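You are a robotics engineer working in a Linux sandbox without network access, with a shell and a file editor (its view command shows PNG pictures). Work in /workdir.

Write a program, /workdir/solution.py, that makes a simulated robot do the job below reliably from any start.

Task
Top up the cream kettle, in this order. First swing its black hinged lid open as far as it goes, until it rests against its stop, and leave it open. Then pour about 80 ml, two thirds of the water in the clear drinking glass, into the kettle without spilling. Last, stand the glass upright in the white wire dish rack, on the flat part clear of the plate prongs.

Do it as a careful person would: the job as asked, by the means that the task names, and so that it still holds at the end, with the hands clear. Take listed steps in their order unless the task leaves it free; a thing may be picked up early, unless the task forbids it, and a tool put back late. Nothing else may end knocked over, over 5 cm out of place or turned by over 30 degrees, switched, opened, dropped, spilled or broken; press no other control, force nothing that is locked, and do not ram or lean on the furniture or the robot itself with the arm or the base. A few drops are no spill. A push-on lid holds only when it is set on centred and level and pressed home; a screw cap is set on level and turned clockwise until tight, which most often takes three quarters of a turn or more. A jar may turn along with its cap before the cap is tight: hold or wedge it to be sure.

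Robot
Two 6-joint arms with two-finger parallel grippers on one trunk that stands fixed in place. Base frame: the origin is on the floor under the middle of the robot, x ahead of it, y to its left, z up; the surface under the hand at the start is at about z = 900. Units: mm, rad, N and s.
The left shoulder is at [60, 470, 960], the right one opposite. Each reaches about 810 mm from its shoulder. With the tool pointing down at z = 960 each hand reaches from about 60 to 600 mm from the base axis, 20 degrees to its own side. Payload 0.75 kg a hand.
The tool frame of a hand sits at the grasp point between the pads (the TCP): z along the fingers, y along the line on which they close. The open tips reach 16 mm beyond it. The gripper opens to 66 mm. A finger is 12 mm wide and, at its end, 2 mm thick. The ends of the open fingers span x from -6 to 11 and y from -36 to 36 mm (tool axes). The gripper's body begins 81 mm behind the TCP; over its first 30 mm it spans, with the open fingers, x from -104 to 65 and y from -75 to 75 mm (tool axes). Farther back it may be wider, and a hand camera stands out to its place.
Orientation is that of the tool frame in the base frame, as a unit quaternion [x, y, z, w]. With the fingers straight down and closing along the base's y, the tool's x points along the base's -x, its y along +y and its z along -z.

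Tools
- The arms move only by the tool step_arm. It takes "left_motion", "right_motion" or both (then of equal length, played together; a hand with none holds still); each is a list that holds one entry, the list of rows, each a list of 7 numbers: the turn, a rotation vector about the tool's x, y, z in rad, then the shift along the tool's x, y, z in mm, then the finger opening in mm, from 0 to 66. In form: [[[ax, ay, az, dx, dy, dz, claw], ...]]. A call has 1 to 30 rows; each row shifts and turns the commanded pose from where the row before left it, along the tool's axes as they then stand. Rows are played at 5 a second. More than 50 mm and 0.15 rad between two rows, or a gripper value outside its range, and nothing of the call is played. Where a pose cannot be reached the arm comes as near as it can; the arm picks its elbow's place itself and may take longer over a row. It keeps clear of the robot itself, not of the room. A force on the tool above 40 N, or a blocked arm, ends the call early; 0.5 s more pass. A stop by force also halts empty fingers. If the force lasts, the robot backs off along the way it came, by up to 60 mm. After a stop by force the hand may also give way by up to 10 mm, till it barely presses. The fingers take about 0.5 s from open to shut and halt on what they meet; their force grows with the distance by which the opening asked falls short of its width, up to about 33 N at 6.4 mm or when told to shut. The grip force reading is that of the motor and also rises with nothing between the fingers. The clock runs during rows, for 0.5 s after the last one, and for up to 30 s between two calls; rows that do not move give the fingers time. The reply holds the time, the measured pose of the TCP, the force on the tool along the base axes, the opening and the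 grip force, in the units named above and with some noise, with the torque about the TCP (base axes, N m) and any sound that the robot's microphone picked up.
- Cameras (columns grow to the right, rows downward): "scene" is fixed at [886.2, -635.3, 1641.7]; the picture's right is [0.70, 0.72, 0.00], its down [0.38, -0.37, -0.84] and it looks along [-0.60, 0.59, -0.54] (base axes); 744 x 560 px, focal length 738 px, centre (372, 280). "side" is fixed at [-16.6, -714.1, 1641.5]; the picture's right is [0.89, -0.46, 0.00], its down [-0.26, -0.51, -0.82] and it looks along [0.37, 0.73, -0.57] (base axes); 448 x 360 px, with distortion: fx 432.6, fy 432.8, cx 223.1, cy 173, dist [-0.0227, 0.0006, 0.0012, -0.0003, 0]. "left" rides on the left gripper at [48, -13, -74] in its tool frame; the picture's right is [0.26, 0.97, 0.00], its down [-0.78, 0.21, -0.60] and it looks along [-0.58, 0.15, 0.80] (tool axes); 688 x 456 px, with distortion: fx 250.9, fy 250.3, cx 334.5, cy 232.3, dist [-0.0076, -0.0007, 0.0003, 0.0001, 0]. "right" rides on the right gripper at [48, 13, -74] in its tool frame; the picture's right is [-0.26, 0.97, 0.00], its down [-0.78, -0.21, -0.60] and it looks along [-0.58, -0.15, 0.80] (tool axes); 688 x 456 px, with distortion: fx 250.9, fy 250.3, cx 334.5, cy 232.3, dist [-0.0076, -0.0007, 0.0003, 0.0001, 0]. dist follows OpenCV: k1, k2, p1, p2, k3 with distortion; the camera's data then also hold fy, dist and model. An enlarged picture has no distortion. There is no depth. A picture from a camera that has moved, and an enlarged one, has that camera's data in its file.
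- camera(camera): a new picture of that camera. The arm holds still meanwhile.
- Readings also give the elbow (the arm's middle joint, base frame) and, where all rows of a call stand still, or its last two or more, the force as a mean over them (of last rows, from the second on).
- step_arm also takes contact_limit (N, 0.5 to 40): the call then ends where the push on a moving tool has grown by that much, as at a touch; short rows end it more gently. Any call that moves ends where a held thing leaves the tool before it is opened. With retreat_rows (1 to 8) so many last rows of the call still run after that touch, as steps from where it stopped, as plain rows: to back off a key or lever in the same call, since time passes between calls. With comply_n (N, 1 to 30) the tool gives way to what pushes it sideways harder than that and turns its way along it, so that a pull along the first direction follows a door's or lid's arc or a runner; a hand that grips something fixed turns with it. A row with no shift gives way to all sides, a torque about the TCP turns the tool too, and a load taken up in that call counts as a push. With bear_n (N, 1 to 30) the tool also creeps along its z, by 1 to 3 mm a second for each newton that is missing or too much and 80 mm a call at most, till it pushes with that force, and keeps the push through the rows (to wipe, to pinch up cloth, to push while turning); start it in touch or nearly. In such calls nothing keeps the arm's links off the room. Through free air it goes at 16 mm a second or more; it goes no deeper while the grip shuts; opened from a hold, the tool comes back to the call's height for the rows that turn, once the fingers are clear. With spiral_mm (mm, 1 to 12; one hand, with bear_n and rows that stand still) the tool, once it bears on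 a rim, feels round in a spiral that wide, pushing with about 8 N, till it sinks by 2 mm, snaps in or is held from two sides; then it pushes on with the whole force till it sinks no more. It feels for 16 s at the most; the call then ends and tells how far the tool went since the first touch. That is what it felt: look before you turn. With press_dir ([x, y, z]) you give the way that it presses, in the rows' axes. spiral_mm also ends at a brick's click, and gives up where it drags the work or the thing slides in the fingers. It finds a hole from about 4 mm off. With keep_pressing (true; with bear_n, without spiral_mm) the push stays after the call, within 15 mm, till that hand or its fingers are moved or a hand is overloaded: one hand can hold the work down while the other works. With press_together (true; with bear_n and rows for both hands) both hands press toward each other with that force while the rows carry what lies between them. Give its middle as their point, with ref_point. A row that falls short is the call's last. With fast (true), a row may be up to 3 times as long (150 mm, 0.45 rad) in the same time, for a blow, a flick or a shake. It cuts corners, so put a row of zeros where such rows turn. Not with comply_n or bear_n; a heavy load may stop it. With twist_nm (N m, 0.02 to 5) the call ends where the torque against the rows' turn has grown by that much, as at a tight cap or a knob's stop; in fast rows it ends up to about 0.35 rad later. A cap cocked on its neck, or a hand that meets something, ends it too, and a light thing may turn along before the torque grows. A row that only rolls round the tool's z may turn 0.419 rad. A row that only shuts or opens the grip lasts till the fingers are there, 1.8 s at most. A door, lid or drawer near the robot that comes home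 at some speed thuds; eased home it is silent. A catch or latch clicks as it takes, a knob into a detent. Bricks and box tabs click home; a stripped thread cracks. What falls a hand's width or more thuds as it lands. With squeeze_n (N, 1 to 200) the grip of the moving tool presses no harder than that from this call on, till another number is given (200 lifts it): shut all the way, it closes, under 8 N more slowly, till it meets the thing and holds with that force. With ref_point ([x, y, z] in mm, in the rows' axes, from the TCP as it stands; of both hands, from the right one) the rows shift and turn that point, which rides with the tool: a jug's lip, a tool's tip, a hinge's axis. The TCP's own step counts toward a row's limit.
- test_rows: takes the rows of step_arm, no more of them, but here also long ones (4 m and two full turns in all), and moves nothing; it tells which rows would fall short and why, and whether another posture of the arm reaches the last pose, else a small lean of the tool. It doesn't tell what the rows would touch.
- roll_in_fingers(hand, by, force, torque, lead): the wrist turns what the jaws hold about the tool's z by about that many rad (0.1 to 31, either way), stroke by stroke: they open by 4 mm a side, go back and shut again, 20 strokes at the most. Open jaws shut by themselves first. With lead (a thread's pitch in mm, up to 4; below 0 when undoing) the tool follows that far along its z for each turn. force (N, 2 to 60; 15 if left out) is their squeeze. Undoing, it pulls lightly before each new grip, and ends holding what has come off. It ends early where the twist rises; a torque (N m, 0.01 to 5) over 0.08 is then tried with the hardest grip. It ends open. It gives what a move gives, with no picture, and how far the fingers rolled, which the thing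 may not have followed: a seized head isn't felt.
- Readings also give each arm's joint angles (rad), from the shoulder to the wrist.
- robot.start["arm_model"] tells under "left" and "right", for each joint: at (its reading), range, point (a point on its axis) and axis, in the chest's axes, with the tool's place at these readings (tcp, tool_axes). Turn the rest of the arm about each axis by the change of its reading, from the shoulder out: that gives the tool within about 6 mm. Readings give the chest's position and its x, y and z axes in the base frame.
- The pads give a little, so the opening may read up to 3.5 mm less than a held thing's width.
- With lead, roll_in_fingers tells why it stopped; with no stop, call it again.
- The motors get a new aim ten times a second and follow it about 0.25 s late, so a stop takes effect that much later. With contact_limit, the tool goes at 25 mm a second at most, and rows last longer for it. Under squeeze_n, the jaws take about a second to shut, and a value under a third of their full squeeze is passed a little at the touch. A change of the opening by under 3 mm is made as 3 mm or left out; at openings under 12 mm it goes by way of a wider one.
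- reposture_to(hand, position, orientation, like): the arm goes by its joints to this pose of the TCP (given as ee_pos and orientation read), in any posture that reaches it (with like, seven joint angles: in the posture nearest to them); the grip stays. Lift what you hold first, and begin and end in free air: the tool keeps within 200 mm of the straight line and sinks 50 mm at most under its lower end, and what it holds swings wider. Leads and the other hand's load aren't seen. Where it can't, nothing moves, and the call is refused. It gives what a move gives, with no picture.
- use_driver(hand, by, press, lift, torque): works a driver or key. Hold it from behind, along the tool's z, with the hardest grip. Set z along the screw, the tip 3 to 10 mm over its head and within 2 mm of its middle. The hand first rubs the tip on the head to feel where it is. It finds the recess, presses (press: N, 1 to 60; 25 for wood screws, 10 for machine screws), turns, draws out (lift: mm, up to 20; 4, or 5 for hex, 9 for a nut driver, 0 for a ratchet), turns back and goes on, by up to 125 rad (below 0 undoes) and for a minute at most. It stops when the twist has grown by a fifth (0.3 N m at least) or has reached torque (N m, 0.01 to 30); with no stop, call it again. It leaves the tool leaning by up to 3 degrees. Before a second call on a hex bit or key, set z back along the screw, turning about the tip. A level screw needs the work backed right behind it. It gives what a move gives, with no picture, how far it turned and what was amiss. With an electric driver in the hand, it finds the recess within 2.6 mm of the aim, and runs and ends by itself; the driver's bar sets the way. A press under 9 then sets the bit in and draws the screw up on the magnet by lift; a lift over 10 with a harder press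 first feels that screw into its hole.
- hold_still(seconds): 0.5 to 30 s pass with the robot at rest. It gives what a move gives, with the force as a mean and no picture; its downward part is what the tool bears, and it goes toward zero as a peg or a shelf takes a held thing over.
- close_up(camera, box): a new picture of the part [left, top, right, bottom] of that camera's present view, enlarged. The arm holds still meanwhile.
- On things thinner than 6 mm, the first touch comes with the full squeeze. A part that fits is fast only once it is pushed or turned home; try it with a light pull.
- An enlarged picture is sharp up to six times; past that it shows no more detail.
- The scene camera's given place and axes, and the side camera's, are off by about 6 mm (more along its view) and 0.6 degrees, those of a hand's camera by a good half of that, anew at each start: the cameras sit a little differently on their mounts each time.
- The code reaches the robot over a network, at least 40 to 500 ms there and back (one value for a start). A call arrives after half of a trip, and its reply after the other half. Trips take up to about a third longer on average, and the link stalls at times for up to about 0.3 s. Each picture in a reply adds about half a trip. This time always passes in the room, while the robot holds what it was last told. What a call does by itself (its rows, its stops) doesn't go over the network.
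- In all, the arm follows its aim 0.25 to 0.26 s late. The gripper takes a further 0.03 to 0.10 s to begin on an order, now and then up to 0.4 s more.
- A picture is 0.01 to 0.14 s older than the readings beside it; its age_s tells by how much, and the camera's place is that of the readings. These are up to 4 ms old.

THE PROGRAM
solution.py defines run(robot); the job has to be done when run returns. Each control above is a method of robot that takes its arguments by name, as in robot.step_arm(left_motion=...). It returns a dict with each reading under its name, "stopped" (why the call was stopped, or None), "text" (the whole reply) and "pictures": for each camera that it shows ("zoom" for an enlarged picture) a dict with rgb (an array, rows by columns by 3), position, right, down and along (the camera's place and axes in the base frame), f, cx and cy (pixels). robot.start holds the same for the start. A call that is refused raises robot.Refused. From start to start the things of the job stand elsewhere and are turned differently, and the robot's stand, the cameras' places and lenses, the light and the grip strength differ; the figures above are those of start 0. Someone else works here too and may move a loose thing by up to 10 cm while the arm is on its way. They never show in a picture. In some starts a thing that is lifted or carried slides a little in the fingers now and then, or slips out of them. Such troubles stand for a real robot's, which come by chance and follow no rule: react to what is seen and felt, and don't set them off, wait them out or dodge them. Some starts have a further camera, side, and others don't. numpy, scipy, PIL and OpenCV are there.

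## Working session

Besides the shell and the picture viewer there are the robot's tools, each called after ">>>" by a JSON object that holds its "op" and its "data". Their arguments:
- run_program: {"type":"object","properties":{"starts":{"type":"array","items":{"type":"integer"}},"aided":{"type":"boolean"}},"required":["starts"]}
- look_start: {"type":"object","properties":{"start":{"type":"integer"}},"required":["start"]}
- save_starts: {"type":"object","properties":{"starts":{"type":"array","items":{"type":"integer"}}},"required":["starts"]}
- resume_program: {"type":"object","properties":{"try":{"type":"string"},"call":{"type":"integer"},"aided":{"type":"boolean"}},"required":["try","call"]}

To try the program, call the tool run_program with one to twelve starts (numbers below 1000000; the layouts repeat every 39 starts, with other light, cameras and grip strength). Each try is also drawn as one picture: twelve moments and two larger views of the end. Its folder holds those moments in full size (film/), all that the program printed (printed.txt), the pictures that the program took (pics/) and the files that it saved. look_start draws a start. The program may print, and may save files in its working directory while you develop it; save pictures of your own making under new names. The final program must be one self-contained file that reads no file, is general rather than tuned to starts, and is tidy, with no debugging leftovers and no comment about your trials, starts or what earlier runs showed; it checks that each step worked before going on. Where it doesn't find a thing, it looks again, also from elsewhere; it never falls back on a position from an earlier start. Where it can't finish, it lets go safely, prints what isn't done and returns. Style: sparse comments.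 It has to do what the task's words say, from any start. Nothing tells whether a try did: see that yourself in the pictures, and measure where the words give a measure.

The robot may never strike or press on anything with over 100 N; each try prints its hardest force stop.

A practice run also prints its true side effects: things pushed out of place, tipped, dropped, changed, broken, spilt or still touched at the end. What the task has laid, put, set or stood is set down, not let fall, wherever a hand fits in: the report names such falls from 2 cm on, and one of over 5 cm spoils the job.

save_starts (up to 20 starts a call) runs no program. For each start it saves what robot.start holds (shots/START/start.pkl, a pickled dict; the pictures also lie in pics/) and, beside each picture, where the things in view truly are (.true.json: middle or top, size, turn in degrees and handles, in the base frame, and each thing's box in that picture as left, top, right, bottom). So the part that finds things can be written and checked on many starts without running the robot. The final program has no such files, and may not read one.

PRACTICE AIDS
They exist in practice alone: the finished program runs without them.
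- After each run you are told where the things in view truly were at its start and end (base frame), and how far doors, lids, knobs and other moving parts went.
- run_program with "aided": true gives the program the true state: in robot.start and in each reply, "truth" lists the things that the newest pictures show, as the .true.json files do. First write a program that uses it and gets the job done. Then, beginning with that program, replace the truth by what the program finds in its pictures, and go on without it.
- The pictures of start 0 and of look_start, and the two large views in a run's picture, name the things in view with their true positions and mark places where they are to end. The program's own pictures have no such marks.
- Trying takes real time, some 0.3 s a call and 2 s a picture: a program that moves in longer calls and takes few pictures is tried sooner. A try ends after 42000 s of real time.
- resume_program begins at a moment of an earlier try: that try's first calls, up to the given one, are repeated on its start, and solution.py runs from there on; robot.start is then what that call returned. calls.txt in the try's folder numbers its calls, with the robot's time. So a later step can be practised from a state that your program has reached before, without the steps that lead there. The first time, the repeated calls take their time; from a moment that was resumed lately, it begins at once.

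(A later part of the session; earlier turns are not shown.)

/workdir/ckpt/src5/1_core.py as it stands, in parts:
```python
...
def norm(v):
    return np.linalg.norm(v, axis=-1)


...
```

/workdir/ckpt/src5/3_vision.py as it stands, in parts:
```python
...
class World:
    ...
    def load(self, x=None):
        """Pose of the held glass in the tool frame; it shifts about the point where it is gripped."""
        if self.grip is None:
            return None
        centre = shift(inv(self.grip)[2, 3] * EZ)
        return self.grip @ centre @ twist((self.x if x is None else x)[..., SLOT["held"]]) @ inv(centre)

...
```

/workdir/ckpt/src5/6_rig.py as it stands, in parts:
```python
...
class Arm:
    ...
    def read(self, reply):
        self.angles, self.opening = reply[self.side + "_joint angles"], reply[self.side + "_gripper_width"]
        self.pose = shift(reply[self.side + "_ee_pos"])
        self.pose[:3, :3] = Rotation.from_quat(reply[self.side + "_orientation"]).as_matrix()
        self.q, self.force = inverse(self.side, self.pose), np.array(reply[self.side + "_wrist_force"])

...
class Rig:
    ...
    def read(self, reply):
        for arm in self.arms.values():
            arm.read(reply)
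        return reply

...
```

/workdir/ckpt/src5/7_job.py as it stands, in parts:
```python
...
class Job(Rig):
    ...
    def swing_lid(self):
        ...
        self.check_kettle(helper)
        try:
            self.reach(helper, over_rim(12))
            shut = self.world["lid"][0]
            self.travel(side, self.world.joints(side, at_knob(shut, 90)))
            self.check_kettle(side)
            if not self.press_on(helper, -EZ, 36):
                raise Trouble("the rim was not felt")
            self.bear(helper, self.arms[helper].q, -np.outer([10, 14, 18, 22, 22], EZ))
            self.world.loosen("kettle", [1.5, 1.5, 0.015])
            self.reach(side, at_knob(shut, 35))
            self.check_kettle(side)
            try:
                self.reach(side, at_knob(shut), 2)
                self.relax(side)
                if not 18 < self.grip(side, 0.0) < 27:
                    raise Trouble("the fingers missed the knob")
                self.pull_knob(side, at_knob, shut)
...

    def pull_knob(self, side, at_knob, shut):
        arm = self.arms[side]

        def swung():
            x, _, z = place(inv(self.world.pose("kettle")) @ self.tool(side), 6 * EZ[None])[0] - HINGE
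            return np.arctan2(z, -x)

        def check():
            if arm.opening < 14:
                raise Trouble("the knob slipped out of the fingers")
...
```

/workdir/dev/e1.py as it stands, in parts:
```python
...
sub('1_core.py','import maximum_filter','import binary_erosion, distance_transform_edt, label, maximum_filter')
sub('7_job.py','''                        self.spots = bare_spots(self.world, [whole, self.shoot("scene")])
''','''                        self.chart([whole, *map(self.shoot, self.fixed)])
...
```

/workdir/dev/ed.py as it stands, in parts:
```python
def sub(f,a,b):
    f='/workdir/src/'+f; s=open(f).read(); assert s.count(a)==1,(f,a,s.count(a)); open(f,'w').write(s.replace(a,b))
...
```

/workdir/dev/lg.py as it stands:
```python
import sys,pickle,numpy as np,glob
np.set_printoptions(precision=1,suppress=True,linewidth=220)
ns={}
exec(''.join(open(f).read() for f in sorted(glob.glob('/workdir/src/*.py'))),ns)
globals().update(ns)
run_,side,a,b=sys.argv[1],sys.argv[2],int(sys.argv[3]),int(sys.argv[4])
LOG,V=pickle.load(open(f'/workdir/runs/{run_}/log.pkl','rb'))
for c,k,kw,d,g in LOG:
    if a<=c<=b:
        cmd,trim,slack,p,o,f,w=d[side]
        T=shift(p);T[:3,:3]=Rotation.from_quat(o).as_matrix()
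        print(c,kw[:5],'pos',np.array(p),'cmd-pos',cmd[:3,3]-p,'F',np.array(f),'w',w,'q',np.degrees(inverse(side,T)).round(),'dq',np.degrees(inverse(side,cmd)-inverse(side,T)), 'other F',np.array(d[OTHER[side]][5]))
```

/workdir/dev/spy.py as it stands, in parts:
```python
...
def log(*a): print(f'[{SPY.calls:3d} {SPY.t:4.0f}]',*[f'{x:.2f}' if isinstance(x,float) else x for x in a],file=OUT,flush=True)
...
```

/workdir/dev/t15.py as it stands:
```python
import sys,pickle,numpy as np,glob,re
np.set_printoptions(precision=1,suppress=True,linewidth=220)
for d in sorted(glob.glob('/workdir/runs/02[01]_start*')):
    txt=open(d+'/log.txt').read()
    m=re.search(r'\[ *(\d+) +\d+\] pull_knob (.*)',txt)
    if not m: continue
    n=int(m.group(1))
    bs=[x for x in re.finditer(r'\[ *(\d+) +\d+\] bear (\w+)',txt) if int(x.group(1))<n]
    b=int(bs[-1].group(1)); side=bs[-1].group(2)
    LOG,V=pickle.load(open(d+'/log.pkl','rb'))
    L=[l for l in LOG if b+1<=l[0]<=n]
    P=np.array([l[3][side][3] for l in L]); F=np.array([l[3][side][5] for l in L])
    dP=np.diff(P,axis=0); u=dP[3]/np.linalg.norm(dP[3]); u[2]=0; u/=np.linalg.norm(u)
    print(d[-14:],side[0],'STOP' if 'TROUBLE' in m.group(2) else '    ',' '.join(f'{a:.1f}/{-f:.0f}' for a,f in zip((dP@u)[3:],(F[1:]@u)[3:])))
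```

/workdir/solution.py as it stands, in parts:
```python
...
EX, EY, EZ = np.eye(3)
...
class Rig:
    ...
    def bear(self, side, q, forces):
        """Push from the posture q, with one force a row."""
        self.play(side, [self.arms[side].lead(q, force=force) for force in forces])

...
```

```bash
cd /workdir/dev && python lg.py 027_start17 left 25 33 | cut -c1-175; python lg.py 027_start17 left 55 63| cut -c1-175; python lg.py 027_start17 left 143 150| cut -c1-175; python lg.py 027_start23 left 36 44| cut -c1-210; grep -n " bear " ../runs/027_start23/log.txt | head -20 | cut -c1-150
```

```text
25 right pos [ 404.3   38.1 1120.2] cmd-pos [-1.7  3.7 16.6] F [ 2.7 -8.5  1.4] w 0.0 q [-67.  14.  83.  66.  56. -82.] dq [-0.1 -1.6 -0.1  0.4 -0.1 -0.2] other F [-11.3 -10.1
27 left_ pos [ 403.7   37.6 1115.3] cmd-pos [-0.1  1.5  6.8] F [ 1.7 -7.   6.3] w 0.0 q [-67.  14.  83.  66.  56. -82.] dq [-0.  -0.6  0.1  0.7 -0.  -0.4] other F [-9.8 -8.1 -
28 left_ pos [ 403.5   38.3 1109.8] cmd-pos [0.5 0.4 5.6] F [ 0.6 -4.3  6.1] w 0.0 q [-67.  14.  85.  66.  55. -83.] dq [-0.  -0.2 -0.5  0.3  0.3 -0. ] other F [-8.  -7.2 -6.6
29 left_ pos [ 404.3   38.9 1109.9] cmd-pos [0.2 0.2 3.4] F [ 1.2 -0.1  4.9] w 0.0 q [-67.  14.  85.  67.  55. -84.] dq [-0.  -0.1 -0.2  0.4  0.1 -0.1] other F [-7.3 -7.3 -4.5
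30 left_ pos [ 404.4   39.  1107.2] cmd-pos [-0.3 -0.7  0.1] F [ 3.2 -7.8  9.5] w 0.0 q [-67.  14.  85.  68.  55. -85.] dq [-0.   0.  -0.1 -0.1 -0.1  0. ] other F [-7.  -6.7 -
31 left_ pos [ 404.5   37.9 1106.6] cmd-pos [-0.3  0.5 -3.3] F [ 1.5 -6.7 10. ] w 0.0 q [-67.  14.  86.  69.  54. -86.] dq [-0.   0.1  0.2 -0.2  0.2 -0.1] other F [-6.7 -6.7 -
32 left_ pos [ 403.2   37.4 1105.6] cmd-pos [ -3.4   0.9 -44.6] F [-2.8  6.6 -3.9] w 0.0 q [-67.  14.  86.  69.  54. -85.] dq [ 0.1  2.5  1.6 -3.9  0.3  0. ] other F [-7.  -4.
33 hand pos [ 403.2   37.4 1105.6] cmd-pos [0. 0. 0.] F [-1.4  2.9 -5. ] w 0.0 q [-67.  14.  86.  69.  54. -86.] dq [-0.   0.  -0.  -0.   0.   0.2] other F [-4.7 -1.6 -4.9]
56 left_ pos [ 404.1   41.7 1118.1] cmd-pos [-0.1 -0.1  6.4] F [ 0.8 -5.1  5.9] w 0.0 q [-67.  14.  83.  66.  57. -83.] dq [ 0.  -0.5  0.1  0.6 -0.5 -0.1] other F [-11.3  -8.9
57 left_ pos [ 404.2   41.5 1115.9] cmd-pos [0.3 0.  3.6] F [ 0.4 -3.4  5.6] w 0.0 q [-67.  14.  84.  67.  57. -84.] dq [ 0.  -0.3  0.1  0.5 -0.4 -0.1] other F [-8.9 -8.1 -5.5
58 left_ pos [ 403.8   41.8 1111.3] cmd-pos [ 0.9 -0.9  2.4] F [ 0.5 -3.7  7. ] w 0.0 q [-67.  14.  85.  67.  56. -85.] dq [ 0.1 -0.  -0.2  0.4 -0.3  0.2] other F [-8.4 -7.  -
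59 left_ pos [ 403.7   42.3 1107.4] cmd-pos [ 1.3 -1.2  2.3] F [-0.3 -3.9  6.5] w 0.0 q [-67.  14.  85.  68.  56. -86.] dq [ 0.1  0.1 -0.4  0.3 -0.2  0.3] other F [-8.2 -7.  -
60 left_ pos [ 404.4   41.1 1106.8] cmd-pos [ 0.6  0.  -1. ] F [ 1.4 -6.1  9.6] w 0.0 q [-67.  14.  86.  69.  56. -87.] dq [ 0.1  0.1 -0.1 -0.2 -0.   0.3] other F [-6.1 -5.5 -
61 left_ pos [ 403.8   40.6 1105.8] cmd-pos [ -3.6  -0.3 -43. ] F [  7.3 -16.1  31.7] w 0.0 q [-68.  14.  86.  69.  55. -87.] dq [ 0.1  2.6  1.4 -3.9  0.3  0.3] other F [-6.9 
62 right pos [ 403.7   40.8 1105.8] cmd-pos [ -3.5  -0.5 -43. ] F [  6.9 -13.6  31.4] w 0.0 q [-67.  14.  86.  69.  55. -87.] dq [ 0.   2.7  1.2 -3.9  0.5  0.4] other F [-12.8
143 left_ pos [421.2 167.2 979.7] cmd-pos [ 1.8 -0.7 28.2] F [ -0.1   0.1 -12.3] w 54.1 q [-18.  26.  89. -62.  84. 116.] dq [ 0.  -2.8 -1.2 -0.1  0.4 -0.3] other F [ 1.1 -0.4
149 left_ pos [ 423.9  163.8 1102.2] cmd-pos [-4.5 -1.  21.7] F [ 7.  -0.9  3.1] w 0.0 q [-18.  19.  76. -62.  91.  98.] dq [-0.2 -2.1 -0.8 -0.4 -0.2  0. ] other F [ 0.7 -0.3 
150 hand pos [ 423.8  163.2 1102.9] cmd-pos [ 0.1  0.6 -0.7] F [-4.5  1.7 -4.8] w 0.0 q [-18.  19.  76. -62.  91.  98.] dq [ 0.1 -0.   0.1  0.1 -0.   0.2] other F [0.1 0.1 0.2
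36 left_ pos [ 331.2 -145.3 1137.3] cmd-pos [-0.7  4.4 21.5] F [-1.6  3.  -0.7] w 22.8 q [-73.  29.  57.  41.  35. -44.] dq [ 0.1 -1.5 -0.4  0.1 -0.2 -0.1] other F [ 2.4  7.  25.8]
37 left_ pos [ 331.8 -145.2 1137.8] cmd-pos [-3.5  8.8 49.2] F [ -2.7  16.4 -15.1] w 22.8 q [-72.  30.  56.  40.  35. -44.] dq [-0.1 -3.2 -1.1  1.4 -0.7 -0.5] other F [ 2.9  7.4 25.6]
38 left_ pos [ 331.7 -145.2 1138.4] cmd-pos [-4.  10.7 58.1] F [ -1.5   7.7 -12.7] w 22.8 q [-73.  30.  56.  40.  35. -44.] dq [-0.1 -3.8 -1.3  1.4 -1.  -0.4] other F [ 1.9  5.3 27.4]
39 left_ pos [ 331.6 -145.2 1138.6] cmd-pos [-4.6 12.7 67.3] F [ -3.9  18.4 -22.1] w 22.8 q [-73.  29.  56.  40.  35. -43.] dq [-0.1 -4.3 -1.5  1.8 -1.2 -0.7] other F [ 0.9  6.6 26.4]
40 left_ pos [ 331.6 -145.  1139.5] cmd-pos [-5.3 14.6 75.9] F [ -5.6  21.3 -26.6] w 22.8 q [-73.  29.  56.  41.  35. -44.] dq [-0.  -4.9 -1.6  1.7 -1.6 -0.5] other F [ 1.7  6.1 26.5]
41 left_ pos [ 331.5 -145.6 1140.7] cmd-pos [-5.9 17.5 84.1] F [  3.  -12.7 -14.4] w 22.8 q [-73.  29.  56.  41.  35. -44.] dq [ 0.  -5.4 -1.9  1.5 -1.5 -0. ] other F [ 0.3  4.1 26.8]
42 left_ pos [ 331.7 -145.9 1141.2] cmd-pos [-6.9 20.2 93. ] F [  0.7  -2.8 -21.6] w 22.8 q [-73.  30.  56.  41.  35. -44.] dq [-0.  -6.1 -2.1  1.8 -1.6 -0.2] other F [ 1.2  4.4 28.5]
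43 left_ pos [ 328.4 -134.2 1206.4] cmd-pos [-4.5 11.1 37.1] F [ 2.7 -9.8  5.8] w 0.0 q [-73.  26.  54.  43.  34. -45.] dq [ 0.1 -2.8 -0.4 -0.4 -0.9  0.6] other F [-0.1  1.2  1. ]
44 hand pos [ 329.  -134.  1207.1] cmd-pos [-0.6 -0.2 -0.7] F [  3.  -11.4   4.8] w 0.0 q [-73.  26.  54.  43.  34. -45.] dq [-0.  -0.   0.1 -0.2 -0.   0.3] other F [ 0.6  0.2 -0.1]
36:[ 27   72] bear right -> (array([ -0.,  -0., -22.]), array([ 345.2, -183.8, 1109.1])) cpu 0
40:[ 37   87] bear left -> (array([-0.5,  1.3,  6.9]), array([ 331.8, -145.2, 1137.8])) cpu 0
41:[ 38   88] bear left -> (array([-0.7,  1.7,  9.3]), array([ 331.7, -145.2, 1138.4])) cpu 0
42:[ 39   89] bear left -> (array([-0.9,  2.2, 11.8]), array([ 331.6, -145.2, 1138.6])) cpu 0
43:[ 40   90] bear left -> (array([-1.1,  2.6, 14.2]), array([ 331.6, -145. , 1139.5])) cpu 0
44:[ 41   91] bear left -> (array([-1.3,  3.1, 16.7]), array([ 331.5, -145.6, 1140.7])) cpu 0
45:[ 42   92] bear left -> (array([-1.5,  3.5, 19.1]), array([ 331.7, -145.9, 1141.2])) cpu 0
47:[ 43   94] bear TROUBLE the left arm was stopped (stopped in row 2 (left hand): the held thing left the tool; the commanded pose is now the measure
67:[ 74  166] bear right -> (array([ -0.,  -0., -22.]), array([ 346.7, -186.7, 1109.2])) cpu 0
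70:[ 80  176] bear left -> (array([-0.5,  1.3,  6.9]), array([ 332.1, -147.8, 1138.1])) cpu 0
71:[ 81  178] bear left -> (array([-0.7,  1.7,  9.3]), array([ 332.2, -147.6, 1139.5])) cpu 0
72:[ 82  178] bear left -> (array([-0.9,  2.2, 11.8]), array([ 332.2, -147.6, 1139.7])) cpu 0
73:[ 83  180] bear left -> (array([-1.1,  2.6, 14.2]), array([ 333.6, -147.5, 1143.4])) cpu 0
74:[ 84  181] bear left -> (array([-1.2,  3.1, 16.7]), array([ 334.4, -147.7, 1146.2])) cpu 0
```

```bash
cd /workdir/dev && sed -i 's/02\[01\]_start/027_start/' t15.py && python t15.py; python - <<'E'
import pickle,glob,re,numpy as np
for d in sorted(glob.glob('/workdir/runs/02[017]_start*')):
    txt=open(d+'/log.txt').read()
    LOG,V=pickle.load(open(d+'/log.pkl','rb')); L={l[0]:l for l in LOG}
    bs=[(int(x.group(1)),x.group(2)) for x in re.finditer(r'\[ *(\d+) +\d+\] bear (\w+)',txt)]
    if not bs: continue
    n,s=bs[0]; F=np.array(L[n][3][s][5]); k=[b for b in bs[1:] if b[1]!=s]
    print(d[-11:],s[0],F.round(),round(np.linalg.norm(F)),'pulls',len(k),end=' | ')
E
```

```text
ns/027_start10 l      13.2/15 7.9/14 3.6/15 1.5/24
ns/027_start13 l      13.4/15 6.6/14 3.5/17 3.0/16 4.1/14 3.9/11 4.6/11 0.6/16
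ns/027_start17 r      11.5/3 7.3/3 3.6/4 4.4/2 0.7/7
ns/027_start20 r      13.9/2 7.5/3 4.1/2 4.2/1 0.8/6
020_start10 r [ 4. 16. 33.] 37 pulls 3 | 020_start17 l [  9. -16.  33.] 38 pulls 3 | 020_start18 r [ 3. 11. 32.] 34 pulls 4 | 020_start20 l [  4. -11.  32.] 34 pulls 2 | 020_start22 l [ 13. -12.  34.] 38 pulls 4 | 020_start24 l [ 10. -12.  32.] 36 pulls 4 | 020_start25 r [ 4. 17. 32.] 37 pulls 4 | 020_start26 l [  1. -14.  31.] 34 pulls 2 | 020_start27 l [ 3. -4. 29.] 29 pulls 7 | 020_start29 l [  1. -15.  31.] 34 pulls 4 | 020_start30 l [ 5. -6. 26.] 27 pulls 3 | 020_start31 r [ 2.  5. 24.] 25 pulls 1 | 021_start23 r [ 7.  8. 29.] 31 pulls 5 | 021_start28 r [ 3.  9. 28.] 30 pulls 3 | 021_start29 l [ 3. -8. 29.] 30 pulls 3 | 021_start31 r [ 4.  4. 26.] 27 pulls 3 | 021_start32 l [  5. -11.  27.] 30 pulls 3 | 021_start33 r [ 1.  3. 26.] 27 pulls 7 | 021_start34 r [ 3.  8. 28.] 30 pulls 4 | 021_start35 r [ 2. 11. 30.] 33 pulls 3 | 021_start36 l [  6. -11.  28.] 31 pulls 3 | 021_start37 l [ 3. -6. 28.] 28 pulls 3 | 021_start38 l [  8. -16.  30.] 35 pulls 4 | /021_start6 r [ 1.  1. 25.] 25 pulls 3 | 027_start10 r [ 4. 11. 30.] 32 pulls 3 | 027_start13 r [15.  6. 33.] 37 pulls 2 | Traceback (most recent call last):
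  File "/workdir/dev/t15.py", line 13, in <module>
    dP=np.diff(P,axis=0); u=dP[3]/np.linalg.norm(dP[3]); u[2]=0; u/=np.linalg.norm(u)
                            ~~^^^
IndexError: index 3 is out of bounds for axis 0 with size 0
Traceback (most recent call last):
  File "<stdin>", line 7, in <module>
KeyError: 'TROUBLE'
```

```bash
cd /workdir/dev && python - <<'E'
from ed import *
sub('7_job.py','''            self.bear(helper, self.arms[helper].q, -np.outer([10, 14, 18, 22, 22], EZ))
''','''            self.hold_down(helper)
''')
sub('7_job.py','''    def pull_knob(self, side, at_knob, shut):
''','''    def hold_down(self, side):
        arm = self.arms[side]
        q = arm.q
        for force in (13, 16, 19, 22):
            self.bear(side, q, [-force * EZ] * 2)
            if norm(arm.force) > 30:
                break

    def pull_knob(self, side, at_knob, shut):
''')
E
cd .. && cat src/*.py dev/spy.py > solution.py && python -c "import ast;ast.parse(open('solution.py').read())"
```

```text
(no output)
```

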